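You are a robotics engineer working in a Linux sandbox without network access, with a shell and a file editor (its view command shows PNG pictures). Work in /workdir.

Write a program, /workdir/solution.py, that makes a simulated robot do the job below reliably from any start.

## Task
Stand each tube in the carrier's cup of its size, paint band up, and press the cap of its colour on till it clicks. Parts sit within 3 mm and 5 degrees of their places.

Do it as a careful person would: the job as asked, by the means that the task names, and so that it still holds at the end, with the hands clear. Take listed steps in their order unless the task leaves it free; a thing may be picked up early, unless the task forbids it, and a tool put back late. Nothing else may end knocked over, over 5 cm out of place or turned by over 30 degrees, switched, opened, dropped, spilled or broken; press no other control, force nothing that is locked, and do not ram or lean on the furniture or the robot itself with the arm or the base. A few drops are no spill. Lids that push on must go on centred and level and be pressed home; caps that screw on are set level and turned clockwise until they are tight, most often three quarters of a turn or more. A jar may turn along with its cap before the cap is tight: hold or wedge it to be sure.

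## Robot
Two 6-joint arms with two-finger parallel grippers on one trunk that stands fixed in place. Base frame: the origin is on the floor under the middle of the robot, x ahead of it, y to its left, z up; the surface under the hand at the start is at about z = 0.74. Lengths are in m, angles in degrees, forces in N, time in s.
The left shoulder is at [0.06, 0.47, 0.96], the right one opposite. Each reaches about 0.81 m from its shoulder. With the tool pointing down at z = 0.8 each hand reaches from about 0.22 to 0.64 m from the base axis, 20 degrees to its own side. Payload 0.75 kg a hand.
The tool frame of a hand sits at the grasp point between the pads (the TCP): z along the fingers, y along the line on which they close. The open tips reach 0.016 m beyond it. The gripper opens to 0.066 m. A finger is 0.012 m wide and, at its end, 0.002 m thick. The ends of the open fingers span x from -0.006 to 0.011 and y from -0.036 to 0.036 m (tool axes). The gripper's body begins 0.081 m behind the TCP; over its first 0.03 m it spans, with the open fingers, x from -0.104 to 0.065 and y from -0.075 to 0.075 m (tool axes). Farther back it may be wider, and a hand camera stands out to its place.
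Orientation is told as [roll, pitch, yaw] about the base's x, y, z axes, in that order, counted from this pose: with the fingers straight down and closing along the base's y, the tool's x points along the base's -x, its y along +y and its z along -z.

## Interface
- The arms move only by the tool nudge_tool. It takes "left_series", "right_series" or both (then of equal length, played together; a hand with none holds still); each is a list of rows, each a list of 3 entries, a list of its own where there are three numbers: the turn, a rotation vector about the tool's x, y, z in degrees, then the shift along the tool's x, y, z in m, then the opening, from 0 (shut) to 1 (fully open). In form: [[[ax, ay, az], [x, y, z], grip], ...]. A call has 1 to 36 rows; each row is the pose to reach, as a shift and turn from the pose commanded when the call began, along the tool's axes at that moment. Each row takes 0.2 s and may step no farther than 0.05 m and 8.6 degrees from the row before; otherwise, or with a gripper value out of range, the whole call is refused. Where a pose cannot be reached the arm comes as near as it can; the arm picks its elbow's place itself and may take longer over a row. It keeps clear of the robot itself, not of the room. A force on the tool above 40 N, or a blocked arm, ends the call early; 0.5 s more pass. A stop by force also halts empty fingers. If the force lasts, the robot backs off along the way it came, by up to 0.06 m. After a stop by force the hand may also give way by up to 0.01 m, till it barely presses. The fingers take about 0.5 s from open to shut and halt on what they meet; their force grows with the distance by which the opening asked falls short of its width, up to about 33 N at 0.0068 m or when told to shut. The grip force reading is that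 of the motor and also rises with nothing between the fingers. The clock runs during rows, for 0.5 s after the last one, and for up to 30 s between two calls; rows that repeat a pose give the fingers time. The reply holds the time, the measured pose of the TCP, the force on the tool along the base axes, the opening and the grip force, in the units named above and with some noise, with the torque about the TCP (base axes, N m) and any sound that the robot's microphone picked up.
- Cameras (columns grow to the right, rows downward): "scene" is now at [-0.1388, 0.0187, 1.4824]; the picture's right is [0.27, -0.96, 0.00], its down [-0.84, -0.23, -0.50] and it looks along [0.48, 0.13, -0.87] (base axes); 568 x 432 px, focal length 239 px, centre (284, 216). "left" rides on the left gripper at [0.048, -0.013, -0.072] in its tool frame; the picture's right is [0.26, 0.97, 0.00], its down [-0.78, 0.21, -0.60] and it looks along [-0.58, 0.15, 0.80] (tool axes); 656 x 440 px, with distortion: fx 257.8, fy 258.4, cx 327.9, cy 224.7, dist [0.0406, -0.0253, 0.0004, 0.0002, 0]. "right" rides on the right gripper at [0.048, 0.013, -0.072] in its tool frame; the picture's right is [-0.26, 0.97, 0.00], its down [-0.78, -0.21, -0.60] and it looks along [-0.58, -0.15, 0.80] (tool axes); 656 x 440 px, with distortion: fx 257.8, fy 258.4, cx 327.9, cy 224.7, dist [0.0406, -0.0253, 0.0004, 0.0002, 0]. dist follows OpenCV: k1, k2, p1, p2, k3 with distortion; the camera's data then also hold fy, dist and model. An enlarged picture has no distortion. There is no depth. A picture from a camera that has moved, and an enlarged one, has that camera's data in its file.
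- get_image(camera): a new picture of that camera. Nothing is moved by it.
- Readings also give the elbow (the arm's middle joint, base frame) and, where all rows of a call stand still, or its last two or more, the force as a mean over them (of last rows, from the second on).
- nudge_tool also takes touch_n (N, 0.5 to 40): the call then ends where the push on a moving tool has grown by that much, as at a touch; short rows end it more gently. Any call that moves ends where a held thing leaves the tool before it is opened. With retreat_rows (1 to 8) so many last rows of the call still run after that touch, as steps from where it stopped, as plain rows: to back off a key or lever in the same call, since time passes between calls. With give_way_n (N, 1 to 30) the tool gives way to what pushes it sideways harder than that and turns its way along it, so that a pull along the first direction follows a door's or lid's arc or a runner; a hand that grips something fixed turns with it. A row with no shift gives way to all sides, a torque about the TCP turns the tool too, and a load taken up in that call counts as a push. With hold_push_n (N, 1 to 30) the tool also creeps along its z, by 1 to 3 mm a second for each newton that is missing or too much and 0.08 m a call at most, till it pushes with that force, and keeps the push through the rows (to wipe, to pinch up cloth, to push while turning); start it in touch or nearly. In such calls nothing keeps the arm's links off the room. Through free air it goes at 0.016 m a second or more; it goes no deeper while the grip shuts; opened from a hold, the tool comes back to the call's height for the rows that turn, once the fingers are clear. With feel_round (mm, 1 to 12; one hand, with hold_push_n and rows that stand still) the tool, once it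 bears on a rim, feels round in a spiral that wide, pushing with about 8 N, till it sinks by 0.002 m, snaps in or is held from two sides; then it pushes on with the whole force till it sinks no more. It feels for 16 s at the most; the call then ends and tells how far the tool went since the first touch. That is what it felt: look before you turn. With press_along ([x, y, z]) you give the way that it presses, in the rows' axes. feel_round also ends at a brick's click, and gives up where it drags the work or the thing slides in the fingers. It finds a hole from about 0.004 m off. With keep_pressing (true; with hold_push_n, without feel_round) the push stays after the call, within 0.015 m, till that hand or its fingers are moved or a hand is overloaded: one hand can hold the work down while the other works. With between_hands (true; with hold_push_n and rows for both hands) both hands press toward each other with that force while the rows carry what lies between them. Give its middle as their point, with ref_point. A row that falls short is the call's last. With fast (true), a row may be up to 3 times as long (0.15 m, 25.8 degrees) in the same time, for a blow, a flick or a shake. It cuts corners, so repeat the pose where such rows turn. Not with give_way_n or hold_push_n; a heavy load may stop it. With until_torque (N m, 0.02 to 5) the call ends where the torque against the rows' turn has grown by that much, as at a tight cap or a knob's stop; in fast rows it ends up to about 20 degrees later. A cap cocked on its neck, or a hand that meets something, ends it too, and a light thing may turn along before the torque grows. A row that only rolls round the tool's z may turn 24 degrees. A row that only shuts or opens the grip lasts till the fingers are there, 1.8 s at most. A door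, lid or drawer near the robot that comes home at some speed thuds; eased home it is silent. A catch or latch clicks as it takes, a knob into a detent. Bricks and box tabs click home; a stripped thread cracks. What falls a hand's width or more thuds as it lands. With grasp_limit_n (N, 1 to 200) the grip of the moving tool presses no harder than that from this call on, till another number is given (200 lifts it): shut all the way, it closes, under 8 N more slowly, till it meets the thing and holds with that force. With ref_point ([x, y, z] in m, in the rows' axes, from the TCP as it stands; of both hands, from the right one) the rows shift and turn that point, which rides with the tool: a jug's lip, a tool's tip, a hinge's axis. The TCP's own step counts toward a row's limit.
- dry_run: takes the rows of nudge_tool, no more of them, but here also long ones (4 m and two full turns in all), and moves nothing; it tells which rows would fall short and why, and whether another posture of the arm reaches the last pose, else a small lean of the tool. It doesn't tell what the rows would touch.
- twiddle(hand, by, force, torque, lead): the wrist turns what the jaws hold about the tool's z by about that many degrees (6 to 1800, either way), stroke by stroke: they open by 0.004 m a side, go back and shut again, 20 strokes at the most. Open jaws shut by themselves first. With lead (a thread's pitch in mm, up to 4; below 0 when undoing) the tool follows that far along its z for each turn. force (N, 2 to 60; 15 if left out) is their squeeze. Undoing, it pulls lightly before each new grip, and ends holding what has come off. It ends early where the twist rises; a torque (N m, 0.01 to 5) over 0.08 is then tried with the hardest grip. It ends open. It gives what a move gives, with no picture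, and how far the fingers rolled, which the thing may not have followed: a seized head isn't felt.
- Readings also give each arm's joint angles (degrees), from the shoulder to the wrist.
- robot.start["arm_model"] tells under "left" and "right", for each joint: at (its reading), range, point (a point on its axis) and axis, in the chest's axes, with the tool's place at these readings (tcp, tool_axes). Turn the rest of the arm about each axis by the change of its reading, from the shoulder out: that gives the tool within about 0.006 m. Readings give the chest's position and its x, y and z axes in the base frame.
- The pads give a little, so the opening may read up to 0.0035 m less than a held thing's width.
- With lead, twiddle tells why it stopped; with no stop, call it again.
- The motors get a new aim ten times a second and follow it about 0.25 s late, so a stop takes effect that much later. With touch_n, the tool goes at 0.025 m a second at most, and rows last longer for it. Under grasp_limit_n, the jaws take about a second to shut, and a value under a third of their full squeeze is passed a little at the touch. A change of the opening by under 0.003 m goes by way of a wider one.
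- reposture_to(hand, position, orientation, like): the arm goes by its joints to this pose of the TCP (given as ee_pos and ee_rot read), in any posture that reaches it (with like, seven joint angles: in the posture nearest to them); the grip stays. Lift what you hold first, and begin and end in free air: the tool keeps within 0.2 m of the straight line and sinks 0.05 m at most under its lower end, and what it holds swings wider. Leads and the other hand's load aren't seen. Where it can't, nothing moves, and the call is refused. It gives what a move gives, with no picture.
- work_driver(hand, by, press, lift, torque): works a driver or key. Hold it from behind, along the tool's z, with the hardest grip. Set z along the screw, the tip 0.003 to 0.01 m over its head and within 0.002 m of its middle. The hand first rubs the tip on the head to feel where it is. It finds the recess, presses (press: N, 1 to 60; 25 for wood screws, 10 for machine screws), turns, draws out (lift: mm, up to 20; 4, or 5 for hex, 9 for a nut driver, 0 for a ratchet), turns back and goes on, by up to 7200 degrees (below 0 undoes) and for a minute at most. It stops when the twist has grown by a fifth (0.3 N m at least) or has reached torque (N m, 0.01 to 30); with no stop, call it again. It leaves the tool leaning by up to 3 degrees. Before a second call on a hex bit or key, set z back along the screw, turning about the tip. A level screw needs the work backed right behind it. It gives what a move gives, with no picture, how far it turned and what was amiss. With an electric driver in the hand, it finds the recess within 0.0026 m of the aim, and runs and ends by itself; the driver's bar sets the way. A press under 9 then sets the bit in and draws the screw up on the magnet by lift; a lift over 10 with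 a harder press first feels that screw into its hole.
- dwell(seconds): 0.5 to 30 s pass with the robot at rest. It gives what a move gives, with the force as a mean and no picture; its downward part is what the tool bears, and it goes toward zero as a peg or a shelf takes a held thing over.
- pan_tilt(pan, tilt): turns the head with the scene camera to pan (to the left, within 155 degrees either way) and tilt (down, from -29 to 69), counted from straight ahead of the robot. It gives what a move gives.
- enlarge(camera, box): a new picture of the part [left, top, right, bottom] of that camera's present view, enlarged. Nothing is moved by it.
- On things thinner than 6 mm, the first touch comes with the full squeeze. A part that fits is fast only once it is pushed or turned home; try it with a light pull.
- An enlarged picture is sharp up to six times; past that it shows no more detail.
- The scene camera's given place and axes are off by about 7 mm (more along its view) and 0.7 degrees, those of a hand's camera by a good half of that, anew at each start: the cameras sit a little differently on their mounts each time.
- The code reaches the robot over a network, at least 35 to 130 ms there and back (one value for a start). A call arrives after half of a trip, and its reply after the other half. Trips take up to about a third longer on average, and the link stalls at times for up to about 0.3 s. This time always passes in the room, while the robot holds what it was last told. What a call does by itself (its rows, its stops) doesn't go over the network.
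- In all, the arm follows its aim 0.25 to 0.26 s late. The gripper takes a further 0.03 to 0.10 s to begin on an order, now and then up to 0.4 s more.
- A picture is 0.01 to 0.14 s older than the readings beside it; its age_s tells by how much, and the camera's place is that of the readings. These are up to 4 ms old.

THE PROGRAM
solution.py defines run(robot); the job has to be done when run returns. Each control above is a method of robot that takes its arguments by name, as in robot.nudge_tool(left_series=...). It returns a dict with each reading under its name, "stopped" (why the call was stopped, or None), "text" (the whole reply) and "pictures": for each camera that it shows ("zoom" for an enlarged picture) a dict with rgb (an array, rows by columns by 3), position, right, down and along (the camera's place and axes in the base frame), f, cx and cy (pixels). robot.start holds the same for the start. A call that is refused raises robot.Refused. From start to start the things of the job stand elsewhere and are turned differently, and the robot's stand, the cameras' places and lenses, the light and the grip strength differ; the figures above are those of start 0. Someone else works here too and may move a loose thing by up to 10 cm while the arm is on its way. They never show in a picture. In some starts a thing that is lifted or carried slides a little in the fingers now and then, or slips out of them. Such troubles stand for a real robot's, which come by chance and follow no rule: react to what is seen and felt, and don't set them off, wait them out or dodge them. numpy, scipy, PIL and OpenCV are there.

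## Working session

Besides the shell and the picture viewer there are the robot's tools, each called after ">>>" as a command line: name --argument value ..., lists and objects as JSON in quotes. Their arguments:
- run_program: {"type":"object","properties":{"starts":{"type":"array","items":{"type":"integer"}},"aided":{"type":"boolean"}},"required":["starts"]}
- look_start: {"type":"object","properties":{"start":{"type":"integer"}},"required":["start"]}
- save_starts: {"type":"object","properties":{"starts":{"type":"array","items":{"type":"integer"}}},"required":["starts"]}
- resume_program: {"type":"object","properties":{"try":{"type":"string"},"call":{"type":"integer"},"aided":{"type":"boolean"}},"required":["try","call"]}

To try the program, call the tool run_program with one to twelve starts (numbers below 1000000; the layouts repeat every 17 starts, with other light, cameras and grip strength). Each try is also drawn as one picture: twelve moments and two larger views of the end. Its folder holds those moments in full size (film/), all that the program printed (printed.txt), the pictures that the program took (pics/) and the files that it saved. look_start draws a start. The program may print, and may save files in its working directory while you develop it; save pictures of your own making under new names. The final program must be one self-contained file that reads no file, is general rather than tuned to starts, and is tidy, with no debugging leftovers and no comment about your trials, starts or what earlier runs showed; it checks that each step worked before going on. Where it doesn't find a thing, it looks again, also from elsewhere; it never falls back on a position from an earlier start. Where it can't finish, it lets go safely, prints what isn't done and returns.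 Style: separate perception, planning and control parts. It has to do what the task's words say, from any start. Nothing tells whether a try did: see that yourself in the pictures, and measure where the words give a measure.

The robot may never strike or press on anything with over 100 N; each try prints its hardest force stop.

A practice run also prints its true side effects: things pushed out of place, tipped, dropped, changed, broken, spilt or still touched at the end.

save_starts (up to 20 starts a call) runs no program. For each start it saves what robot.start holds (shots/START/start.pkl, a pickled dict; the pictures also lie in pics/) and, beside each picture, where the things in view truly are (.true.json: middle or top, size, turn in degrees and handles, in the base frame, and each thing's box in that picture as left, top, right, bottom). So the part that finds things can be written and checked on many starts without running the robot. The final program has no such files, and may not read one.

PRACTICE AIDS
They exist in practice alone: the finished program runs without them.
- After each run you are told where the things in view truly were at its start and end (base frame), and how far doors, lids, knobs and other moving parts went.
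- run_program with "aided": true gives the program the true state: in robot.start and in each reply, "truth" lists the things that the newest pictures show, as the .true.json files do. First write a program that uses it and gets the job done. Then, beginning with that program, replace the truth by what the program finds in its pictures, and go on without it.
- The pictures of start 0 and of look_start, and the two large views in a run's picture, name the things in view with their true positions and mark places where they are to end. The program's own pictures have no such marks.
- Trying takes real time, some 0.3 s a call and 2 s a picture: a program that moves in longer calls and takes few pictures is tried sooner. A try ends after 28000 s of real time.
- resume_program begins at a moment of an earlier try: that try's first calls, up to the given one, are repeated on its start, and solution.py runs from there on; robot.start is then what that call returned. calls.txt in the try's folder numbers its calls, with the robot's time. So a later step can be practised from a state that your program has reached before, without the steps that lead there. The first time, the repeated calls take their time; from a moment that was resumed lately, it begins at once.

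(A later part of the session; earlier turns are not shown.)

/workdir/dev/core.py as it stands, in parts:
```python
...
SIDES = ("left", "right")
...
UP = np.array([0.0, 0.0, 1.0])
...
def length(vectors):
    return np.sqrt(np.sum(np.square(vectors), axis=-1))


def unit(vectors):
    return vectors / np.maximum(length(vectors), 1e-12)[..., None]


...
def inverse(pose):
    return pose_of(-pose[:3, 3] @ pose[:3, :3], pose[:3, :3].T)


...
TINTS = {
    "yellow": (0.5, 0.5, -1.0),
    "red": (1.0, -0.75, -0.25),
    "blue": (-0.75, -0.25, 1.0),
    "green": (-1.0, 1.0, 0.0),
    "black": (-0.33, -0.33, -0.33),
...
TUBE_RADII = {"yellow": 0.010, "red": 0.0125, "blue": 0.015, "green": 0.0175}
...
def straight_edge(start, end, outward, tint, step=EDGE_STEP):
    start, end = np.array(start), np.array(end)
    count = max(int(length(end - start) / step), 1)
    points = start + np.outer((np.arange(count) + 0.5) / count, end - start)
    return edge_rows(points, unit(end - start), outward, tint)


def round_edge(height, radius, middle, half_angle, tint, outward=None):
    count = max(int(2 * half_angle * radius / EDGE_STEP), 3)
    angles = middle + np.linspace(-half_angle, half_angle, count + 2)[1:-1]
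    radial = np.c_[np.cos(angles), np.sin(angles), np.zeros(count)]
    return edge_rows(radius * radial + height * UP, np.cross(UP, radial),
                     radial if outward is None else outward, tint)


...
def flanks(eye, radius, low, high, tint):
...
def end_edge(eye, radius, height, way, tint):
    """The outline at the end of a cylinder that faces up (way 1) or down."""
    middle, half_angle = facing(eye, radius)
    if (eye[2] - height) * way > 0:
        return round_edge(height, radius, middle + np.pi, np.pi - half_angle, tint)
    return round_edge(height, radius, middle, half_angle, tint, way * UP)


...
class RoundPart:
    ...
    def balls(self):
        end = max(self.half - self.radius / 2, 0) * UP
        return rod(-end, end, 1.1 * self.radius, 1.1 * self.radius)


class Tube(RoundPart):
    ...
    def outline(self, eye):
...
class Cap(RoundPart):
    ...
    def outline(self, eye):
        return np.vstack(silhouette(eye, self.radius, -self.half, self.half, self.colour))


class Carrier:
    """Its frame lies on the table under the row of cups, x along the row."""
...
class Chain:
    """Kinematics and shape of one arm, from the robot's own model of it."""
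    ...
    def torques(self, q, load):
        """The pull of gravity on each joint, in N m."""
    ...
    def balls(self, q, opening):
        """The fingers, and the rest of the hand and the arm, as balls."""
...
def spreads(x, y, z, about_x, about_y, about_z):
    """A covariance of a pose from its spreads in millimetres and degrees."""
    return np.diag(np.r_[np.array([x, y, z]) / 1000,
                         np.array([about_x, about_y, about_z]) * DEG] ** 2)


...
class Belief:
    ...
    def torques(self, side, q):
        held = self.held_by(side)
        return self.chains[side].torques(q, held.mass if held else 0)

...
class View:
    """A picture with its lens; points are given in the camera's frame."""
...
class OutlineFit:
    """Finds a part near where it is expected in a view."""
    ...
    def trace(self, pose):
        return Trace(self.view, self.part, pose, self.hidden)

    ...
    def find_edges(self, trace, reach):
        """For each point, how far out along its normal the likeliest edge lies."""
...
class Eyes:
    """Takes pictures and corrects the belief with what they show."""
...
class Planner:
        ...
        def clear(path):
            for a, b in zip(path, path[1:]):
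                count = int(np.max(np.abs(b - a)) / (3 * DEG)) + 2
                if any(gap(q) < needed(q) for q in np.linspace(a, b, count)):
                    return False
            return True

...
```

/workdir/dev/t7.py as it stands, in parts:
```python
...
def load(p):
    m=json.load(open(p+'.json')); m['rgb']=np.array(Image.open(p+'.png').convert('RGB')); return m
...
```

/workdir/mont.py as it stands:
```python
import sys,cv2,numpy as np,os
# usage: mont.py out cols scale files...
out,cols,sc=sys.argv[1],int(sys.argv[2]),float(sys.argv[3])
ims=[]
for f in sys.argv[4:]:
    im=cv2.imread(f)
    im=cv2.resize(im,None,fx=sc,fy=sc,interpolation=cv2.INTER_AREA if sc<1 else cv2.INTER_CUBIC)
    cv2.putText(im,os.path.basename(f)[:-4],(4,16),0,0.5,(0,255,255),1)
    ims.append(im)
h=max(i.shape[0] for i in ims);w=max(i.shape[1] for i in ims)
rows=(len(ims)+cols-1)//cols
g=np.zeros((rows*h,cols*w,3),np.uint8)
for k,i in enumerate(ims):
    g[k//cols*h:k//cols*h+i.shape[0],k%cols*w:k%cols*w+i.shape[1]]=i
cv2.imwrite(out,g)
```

```bash
cd /workdir/runs/014_start0; python3 /workdir/mont.py /workdir/v/m.png 3 1 ov/109_left.jpg ov/115_left.jpg ov/121_left.jpg ov/166_left.jpg ov/167_right.jpg ov/168_scene.jpg; cd /workdir/dev; cat > an_steps.py <<'E'
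import pickle,sys
from core import *
np.set_printoptions(precision=2, suppress=True, linewidth=220)
L=pickle.load(open(sys.argv[1]+'/log.pkl','rb')); a,b=int(sys.argv[2]),int(sys.argv[3])
prev={}; pa={}
for c in L['calls']:
    r=c['r']
    if 'left_joint angles' not in r: continue
    for s in SIDES:
        q=np.delete(r[s+'_joint angles'],2)
        if a<=c['n']<=b and c['name']=='reposture_to' and c['kw']['hand']==s:
            aim=np.delete(c['kw']['like'],2)
            print(c['n'],s[0],'daim',aim-pa.get(s,aim),'dq',q-prev[s],'q-aim',q-aim)
        elif a<=c['n']<=b and c['name'] in('dwell',) and np.abs(q-prev[s]).max()>0.05: print(c['n'],s[0],'   creep',q-prev[s])
        if c['name']=='reposture_to' and c['kw']['hand']==s: pa[s]=np.delete(c['kw']['like'],2)
        prev[s]=q
E
python3 an_steps.py ../runs/014_start0 128 186
```

```text
128 r daim [ 20.99  17.32 -12.63  11.81 -12.1  -21.64] dq [ 21.2  17.6 -12.7  11.5 -12.  -21.5] q-aim [-0.06  0.29  1.31 -0.4   0.14  0.24]
129 r daim [ 20.99  17.33 -12.63  11.77 -12.08 -21.64] dq [ 21.3  17.4 -12.6  11.8 -12.1 -21.6] q-aim [ 0.25  0.36  1.34 -0.37  0.12  0.28]
130 l    creep [0.  0.  0.1 0.  0.  0. ]
130 r    creep [ 0.   0.  -0.1  0.1 -0.1  0. ]
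134 l daim [ 0.55  2.34  0.42 -0.07 -2.7   0.39] dq [ 0.   2.3  0.3 -0.6 -2.7  0.5] q-aim [-0.43  0.57  0.19 -0.17  0.42 -0.19]
135 l    creep [ 0.   0.1  0.   0.  -0.1  0. ]
139 l daim [ 0.    1.36 -0.64 -0.38 -1.23  0.52] dq [ 0.   1.1  0.  -0.4 -0.5  0.6] q-aim [-0.43  0.42  0.84 -0.19  1.05 -0.12]
140 l    creep [ 0.1  0.2  0.   0.3 -0.4  0.1]
144 l daim [ 0.06  0.98 -0.14  0.   -1.16  0.  ] dq [ 0.   0.6  0.   0.  -0.5  0. ] q-aim [-0.4   0.23  0.97  0.11  1.31 -0.02]
145 l    creep [ 0.1  0.2 -0.1  0.   0.   0. ]
145 r    creep [ 0.   0.1 -0.1  0.   0.   0. ]
149 l daim [-0.66  0.69  0.    0.   -0.79  0.  ] dq [ 0.   0.7 -0.1  0.3 -1.3 -0.2] q-aim [ 0.36  0.44  0.77  0.41  0.8  -0.22]
150 l    creep [-0.1  0.2  0.  -0.4 -0.2  0. ]
154 l daim [0.   0.26 0.   0.   0.35 0.29] dq [ 0.   0.3  0.   0.2 -0.1  0.3] q-aim [ 0.26  0.68  0.77  0.21  0.14 -0.21]
155 l    creep [ 0.   0.  -0.1  0.   0.   0. ]
159 l daim [0.85 0.   0.   0.63 0.   0.  ] dq [ 0.5  0.1  0.   1.1  0.  -0.1] q-aim [-0.09  0.78  0.67  0.68  0.14 -0.31]
160 l    creep [ 0.1  0.   0.  -0.3  0.4  0. ]
160 r    creep [ 0.   0.   0.   0.  -0.1  0. ]
164 l daim [-0.61  0.28  0.64  0.26 -1.2   0.  ] dq [-0.3  0.   0.  -0.2 -0.8  0. ] q-aim [ 0.32  0.5   0.03 -0.07  0.94 -0.31]
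165 l    creep [-0.1  0.1  0.1 -0.1 -0.1  0.1]
169 l daim [ 0.61  0.89 -0.85 -0.33 -0.8   0.  ] dq [ 0.   0.7 -0.1 -0.2 -0.8  0. ] q-aim [-0.39  0.4   0.88 -0.05  0.84 -0.21]
170 l daim [ 0.1   0.81 -0.1   0.   -0.61  0.  ] dq [ 0.1  0.9 -0.1  0.  -0.7  0. ] q-aim [-0.4   0.49  0.88 -0.05  0.76 -0.21]
171 l    creep [ 0.1  0.  -0.1  0.   0.   0. ]
175 l daim [-0.71  1.52  0.87 -0.37 -2.32  0.53] dq [ 0.   1.4  0.1 -0.2 -2.   0.3] q-aim [ 0.41  0.37  0.    0.13  1.07 -0.44]
176 l daim [ 0.    1.17 -0.96 -0.07 -1.09  0.25] dq [-0.1  1.4 -0.1  0.  -1.7  0.4] q-aim [ 0.31  0.61  0.86  0.19  0.46 -0.29]
177 l daim [ 0.85  1.03 -0.22  0.   -0.64  0.  ] dq [ 0.1  1.  -0.2 -0.2 -0.5  0.2] q-aim [-0.44  0.57  0.89 -0.01  0.6  -0.09]
178 l daim [ 0.    1.11 -0.26  0.   -0.84  0.  ] dq [ 0.   1.1 -0.3  0.  -0.7  0.1] q-aim [-0.44  0.56  0.85 -0.01  0.74  0.01]
179 l daim [-0.79  1.15 -0.21 -0.37 -0.94  0.  ] dq [-0.1  1.3 -0.2 -0.6 -1.2  0.1] q-aim [ 0.25  0.71  0.85 -0.23  0.48  0.11]
180 l    creep [ 0.   0.  -0.1 -0.1 -0.1  0. ]
185 l daim [ 0.   -6.67  1.75  0.37  5.01 -1.1 ] dq [ 0.1 -5.6  0.9  0.5  4.5 -1.2] q-aim [ 0.25  1.78 -0.1  -0.01 -0.13  0.01]
186 l daim [-0.1  -5.67  0.41  0.93  5.27 -1.16] dq [ 0.  -5.8  0.5  1.1  5.6 -1.3] q-aim [ 0.34  1.65 -0.01  0.16  0.2  -0.13]
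```

View /workdir/v/m.png

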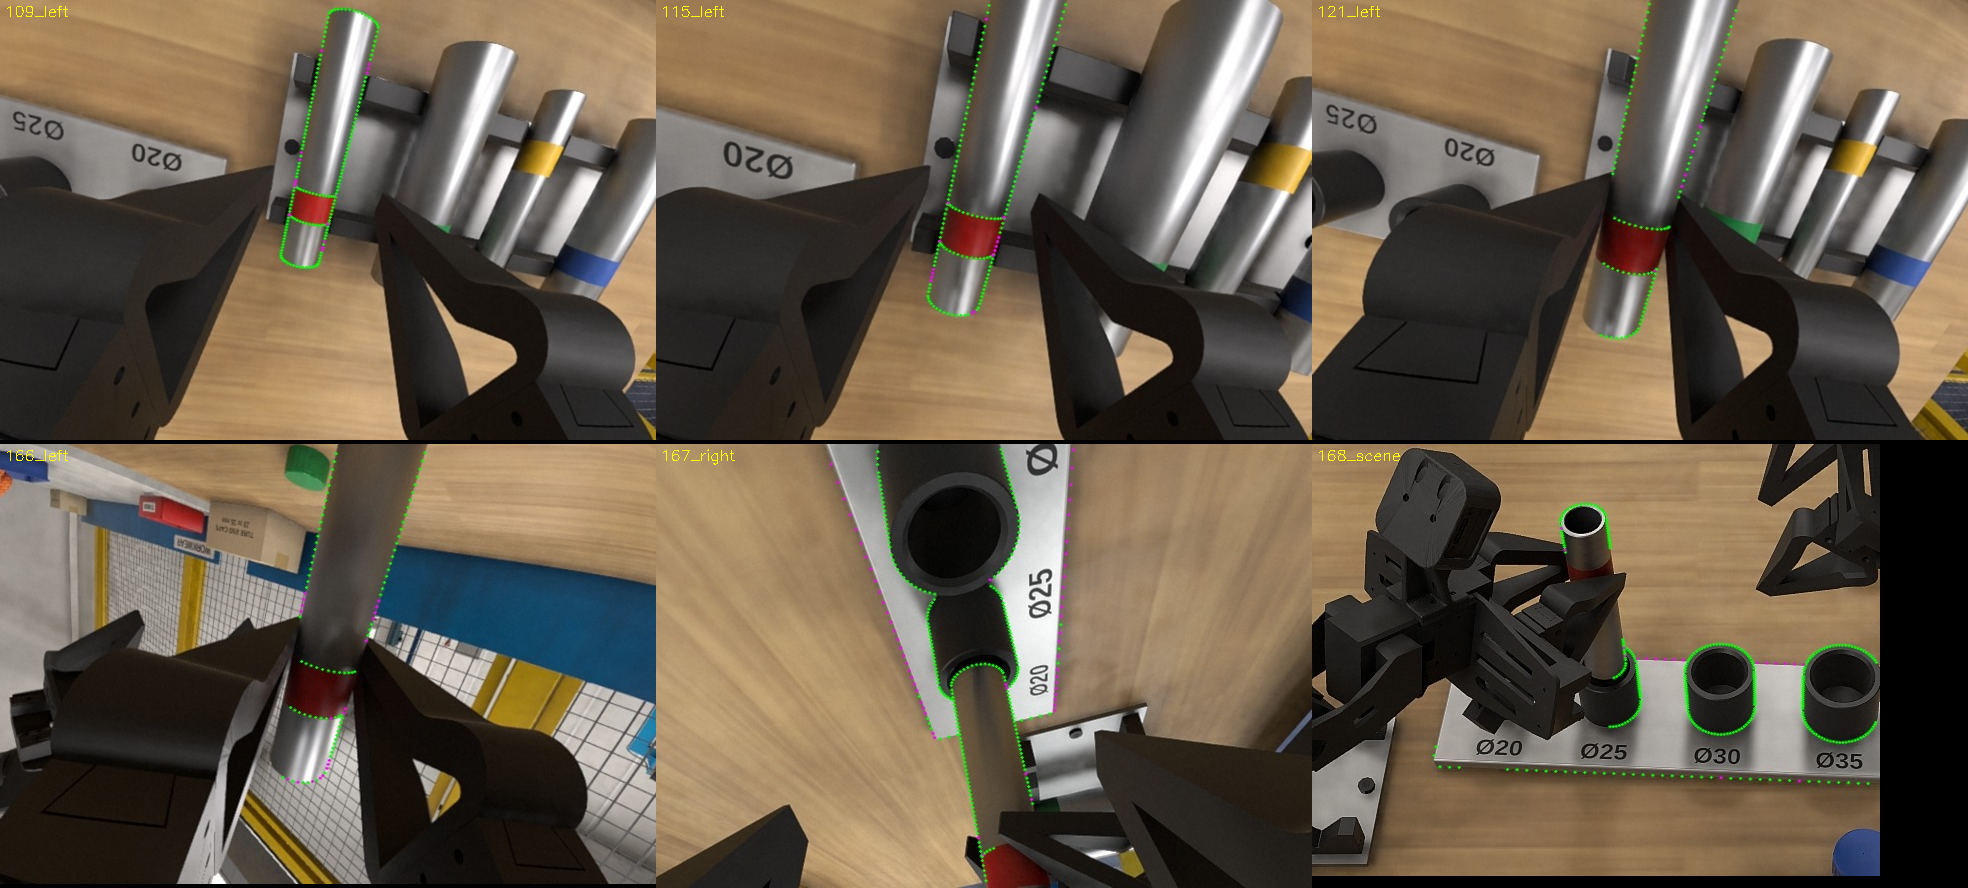

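```bash
cd /workdir/dev; cat > replay.py <<'E'
import pickle,glob,json
from core import *
from PIL import Image
np.set_printoptions(precision=2, suppress=True, linewidth=220)
PARTS={p.name:p for p in [Carrier()]+[Tube(c) for c in TUBE_RADII]+[Cap(c) for c in TUBE_RADII]}
def looks(run):
    L=pickle.load(open(run+'/log.pkl','rb'))
    metas={f[:-5]:json.load(open(f)) for f in glob.glob(run+'/pics/*.json') if 'true' not in f}
    for lk in L['looks']:
        m=lk['meta']
        for f,mm in metas.items():
            if all(np.allclose(mm[k],m[k]) for k in ('position','along','f','cx','cy','age_s') if k in m and k in mm):
                lk['file']=f+'.png'; break
    return L['looks']
_v={}
def view_of(lk):
    if lk['file'] not in _v:
        if len(_v)>20: _v.clear()
        _v[lk['file']]=View(lk['camera'],dict(lk['meta'],rgb=np.array(Image.open(lk['file']).convert('RGB'))))
    return _v[lk['file']]
class Fake:
    def __init__(s,lk,start):
        s.lk=lk; s.chains={d:Chain(d,start) for d in SIDES}
    def pose(s,node): return s.lk['cam']
    def layout(s): return {PARTS[n]:T for n,T in s.lk['layout'].items()}
    def arm_balls(s,side):
        q=s.lk['joints'][side]; e=s.lk['errors'][side]
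        return np.vstack(s.chains[side].balls(q+e[0]+e[2]+e[1]*s.chains[side].torques(q,0),s.lk['openings'][side]))
def hider(lk,part,start):
    e=Eyes.__new__(Eyes); e.belief=Fake(lk,start); return e.hider(view_of(lk),part)
def start_of(i): return pickle.load(open(f'/workdir/shots/{i%17}/start.pkl','rb'))
E
cat > t10.py <<'E'
from replay import *
import collections
LK=looks('../runs/014_start0'); st=start_of(0)
car=PARTS['carrier']
class Sub:
    def __init__(s,f): s.outline=f
def cups(eye): 
    o=car.outline(eye); return o[np.all(o[:,9:]==TINTS['black'],axis=1)]
res=collections.defaultdict(list)
def offs(v,hid,pose,f,reach=4):
    fit=OutlineFit(v,Sub(f),hid)
    try: tr=fit.trace(pose)
    except Exception: return None
    if tr.count<6: return None
    o,fo=fit.find_edges(tr,reach)
    out=f(inverse(pose)[:3,3]); 
    if fo.sum()<5: return None
    return np.median(o[fo]/tr.scale[fo])*1000, np.median(tr.scale)
for lk in LK:
    if lk.get('result')!='found' or 'file' not in lk: continue
    v=view_of(lk); part=PARTS[lk['part']]; pose=lk['sighting'][0]; hid=hider(lk,part,st)
    if part is car:
        s=OutlineFit(v,Sub(cups),hid).fit(pose,spreads(2,2,2,.3,.3,.3))
        if s is None or s.share<0.8: continue
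        pose=s.pose; row=[]
        for k in range(4):
            def f(eye,k=k):
                start,end=car.corners[k],car.corners[(k+1)%4]; outward=np.cross(unit(end-start),UP)
                return straight_edge(start,end,outward,'grey',0.004)
            eye=inverse(pose)[:3,3]; near=np.cross(unit(car.corners[(k+1)%4]-car.corners[k]),UP)@(eye-car.corners[k])>0
            r=offs(v,hid,pose,f); row.append('   -   ' if r is None else '%5.1f%s '%(r[0],'n' if near else 'f'))
        for c,x in car.cups.items():
            def f(eye):
                cup=np.vstack(flanks(eye-(x,0,0),TUBE_RADII[c]+car.wall,car.floor,car.rim,'black')); cup[:,0]+=x; return cup
            r=offs(v,hid,pose,f,2); row.append('   -  ' if r is None else '%5.2f '%r[0])
        print(lk['n'],lk['camera'],'%.2f'%s.share,''.join(row),np.round(inverse(pose)[:3,3],2))
    elif isinstance(part,Cap):
        r=offs(v,hid,pose,lambda e: np.vstack(flanks(e,part.radius,-part.half,part.half,part.colour)),2)
        t=offs(v,hid,pose,lambda e: end_edge(e,part.radius,part.half,1,part.colour),2)
        b=offs(v,hid,pose,lambda e: end_edge(e,part.radius,-part.half,-1,part.colour),2)
        res['cap'].append((part.colour,lk['camera'],r,t,b))
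    else:
        eye=inverse(pose)[:3,3]
        if abs(eye[2])>part.half+0.3*length(eye[:2]):
            r=offs(v,lambda p,o: hid(p,o*np.r_[np.ones(9),0,0,0]),pose,lambda e: round_edge(np.sign(e[2])*part.half,part.radius-0.0015,0,np.pi,'black'),2.5)
            res['hole'].append((part.colour,lk['camera'],r))
for k in res:
    for r in res[k]: print(k,[x if isinstance(x,str) or x is None else np.round(x,2).tolist() for x in r])
E
python3 t10.py
```

```text
12 scene 1.00   0.6n  -0.6f  -0.3f  -0.2f  0.12  0.13  0.12  0.12  [ 0.09 -0.53  0.74]
26 left 1.00  -1.0n    -    -0.3f   0.5n -0.10 -0.18    -     -   [-0.21 -0.11  0.27]
30 left 1.00  -0.5n  -0.7f  -0.5f   0.7n -0.14 -0.23 -0.38 -0.32  [-0.22 -0.12  0.26]
39 left 0.99   1.1n  -0.7f  -0.9f  -0.1n -0.12 -0.04  0.02 -0.02  [-0.15 -0.26  0.17]
52 left 1.00   0.4n    -    -0.9f   1.7n -0.22 -0.18 -0.20 -0.21  [-0.37 -0.1   0.17]
61 left 1.00  -0.5n    -    -0.6f   0.7n -0.03 -0.09 -0.12    -   [-0.22 -0.13  0.26]
68 right 0.98  -0.4n   0.0n  -0.5f    -      -   0.22  0.23  0.10  [ 0.18 -0.06  0.26]
72 right 1.00  -0.6n  -0.2n  -0.9f    -   -0.00  0.05  0.03  0.04  [ 0.19 -0.06  0.25]
80 right 0.83  -1.2f   0.2n  -0.7f    -   -0.42 -0.22 -0.23 -0.14  [0.33 0.   0.16]
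91 right 1.00   1.5n   0.4n  -0.9f  -0.6f -0.04 -0.00 -0.01  0.01  [ 0.18 -0.21  0.16]
100 right 0.99  -0.4n  -0.4n  -0.8f  -0.4f -0.33 -0.20 -0.09 -0.12  [ 0.2  -0.06  0.25]
132 right 0.99  -1.4f    -    -0.9f  -0.5f  0.01  0.02  0.04    -   [0.15 0.   0.19]
133 scene 1.00   0.4n    -    -0.7f  -0.6f    -   0.19  0.23  0.29  [ 0.09 -0.52  0.75]
137 right 0.99  -1.4f    -    -0.9f  -0.6f  0.15  0.03  0.06    -   [0.15 0.   0.19]
138 scene 1.00   0.3n    -    -0.7f    -      -   0.19  0.23  0.29  [ 0.09 -0.52  0.75]
142 right 0.99  -1.4f    -    -0.9f  -0.5f  0.03  0.02  0.04    -   [0.15 0.   0.19]
143 scene 1.00   0.3n    -    -0.7f    -      -   0.18  0.22  0.29  [ 0.09 -0.52  0.75]
147 right 1.00  -1.4f    -    -1.0f  -0.5f  0.04  0.02  0.03    -   [0.15 0.   0.19]
148 scene 1.00   0.3n    -    -0.7f    -      -   0.19  0.23  0.29  [ 0.09 -0.52  0.75]
152 right 0.99  -1.4f    -    -0.9f  -0.4f    -   0.02  0.02    -   [0.15 0.   0.19]
153 scene 1.00   0.3n    -    -0.7f    -      -   0.18  0.23  0.29  [ 0.09 -0.52  0.75]
157 right 1.00  -1.5f    -    -0.9f  -0.3f    -   0.01  0.03    -   [0.15 0.   0.19]
158 scene 1.00   0.3n    -    -0.7f    -      -   0.18  0.23  0.29  [ 0.09 -0.52  0.75]
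162 right 0.99  -1.5f    -    -0.9f  -0.5f  0.04  0.02  0.03    -   [0.15 0.   0.19]
163 scene 1.00   0.3n    -    -0.7f    -      -   0.19  0.22  0.29  [ 0.09 -0.52  0.75]
167 right 1.00  -1.4f    -    -0.9f  -0.4f    -   0.02  0.02    -   [0.15 0.   0.19]
168 scene 1.00   0.3n    -    -0.7f    -      -   0.19  0.22  0.30  [ 0.09 -0.52  0.75]
173 right 0.99  -1.3f    -    -0.9f  -0.3f  0.11  0.03  0.04    -   [0.15 0.   0.19]
174 scene 1.00   0.3n    -    -0.8f    -      -   0.19  0.23  0.27  [ 0.09 -0.52  0.75]
181 left 0.92    -      -      -      -    0.29  0.47  0.23  0.22  [-0.09 -0.08  0.07]
182 right 1.00  -1.3f    -    -1.0f  -0.3f  0.17  0.06  0.07    -   [0.15 0.   0.19]
183 scene 1.00   0.3n    -    -0.7f    -      -   0.19  0.23  0.27  [ 0.09 -0.52  0.75]
cap ['yellow', 'scene', [0.09, 1618.61], [-0.35, 1624.74], [-0.62, 1611.86]]
cap ['red', 'scene', [0.11, 1488.7], [-0.46, 1489.6], [-0.47, 1486.8]]
cap ['blue', 'scene', [0.32, 1192.8], [-0.28, 1195.81], [-0.33, 1188.46]]
cap ['green', 'scene', [0.36, 1011.83], [-0.43, 1009.12], [-0.21, 1013.67]]
cap ['blue', 'left', [0.12, 618.2], None, [0.02, 624.58]]
cap ['green', 'left', [-0.71, 526.19], [-1.36, 518.5], [-1.07, 533.35]]
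cap ['yellow', 'left', [-0.0, 527.96], [-0.86, 524.56], [-0.87, 530.68]]
cap ['red', 'left', [-0.04, 382.88], [-1.28, 378.99], [-1.0, 386.36]]
cap ['blue', 'left', [-0.06, 608.46], [-0.93, 600.94], [-0.71, 613.59]]
cap ['green', 'left', [0.78, 515.1], [-0.99, 508.26], [-0.33, 523.95]]
cap ['red', 'left', [-1.35, 329.21], [-5.09, 324.65], [-1.7, 333.68]]
cap ['green', 'left', [-0.39, 451.62], [-0.98, 442.43], [-0.46, 460.18]]
cap ['green', 'left', [0.22, 512.04], [-1.0, 503.5], [-0.65, 519.01]]
cap ['yellow', 'right', [-0.54, 1016.8], [-0.44, 1058.88], None]
cap ['blue', 'right', [0.32, 972.47], [-0.01, 991.96], [-0.1, 947.16]]
cap ['green', 'right', [0.06, 784.88], [-0.45, 778.08], [-0.41, 787.79]]
cap ['yellow', 'right', [0.33, 1064.24], [-0.28, 1109.25], None]
cap ['blue', 'right', [0.38, 1005.59], None, [0.05, 981.8]]
cap ['green', 'right', [0.26, 786.36], [-0.46, 778.42], [-0.38, 789.61]]
cap ['yellow', 'right', [0.41, 1250.94], [-0.16, 1245.56], [-0.95, 1226.01]]
cap ['blue', 'right', [0.43, 931.57], [-0.54, 910.0], [-0.63, 946.78]]
cap ['green', 'right', [0.19, 880.24], [-0.35, 854.45], [-0.37, 900.17]]
cap ['yellow', 'right', [0.46, 1177.99], [-0.43, 1174.4], [-0.45, 1170.87]]
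cap ['red', 'right', [-0.12, 765.73], [-0.88, 751.63], [-0.81, 780.03]]
cap ['blue', 'right', [0.21, 1350.4], [-0.16, 1343.86], None]
cap ['green', 'right', [0.12, 661.16], [-0.57, 643.4], [-0.39, 676.22]]
cap ['yellow', 'right', [-0.42, 1063.64], [-0.32, 1107.59], None]
cap ['green', 'right', [0.6, 783.85], [-0.57, 775.72], [-0.35, 787.34]]
hole ['yellow', 'scene', [-0.39, 1543.79]]
hole ['red', 'scene', [-0.55, 1619.09]]
hole ['blue', 'scene', [-0.42, 1502.74]]
hole ['green', 'scene', [-0.35, 1597.39]]
hole ['yellow', 'left', [-0.93, 1003.39]]
hole ['red', 'left', [-0.74, 1330.29]]
hole ['blue', 'left', [-0.62, 857.86]]
hole ['green', 'left', [-0.95, 1216.22]]
hole ['red', 'scene', [-0.76, 1864.94]]
hole ['red', 'scene', [-0.78, 1842.77]]
hole ['red', 'scene', None]
hole ['red', 'scene', [-0.77, 1822.91]]
hole ['red', 'scene', [-0.83, 1817.91]]
hole ['red', 'scene', [-0.19, 1812.68]]
hole ['red', 'scene', [-0.77, 1812.71]]
hole ['red', 'scene', [0.8, 1812.27]]
hole ['red', 'scene', [-0.77, 1799.54]]
hole ['red', 'scene', [-0.81, 1751.9]]
```

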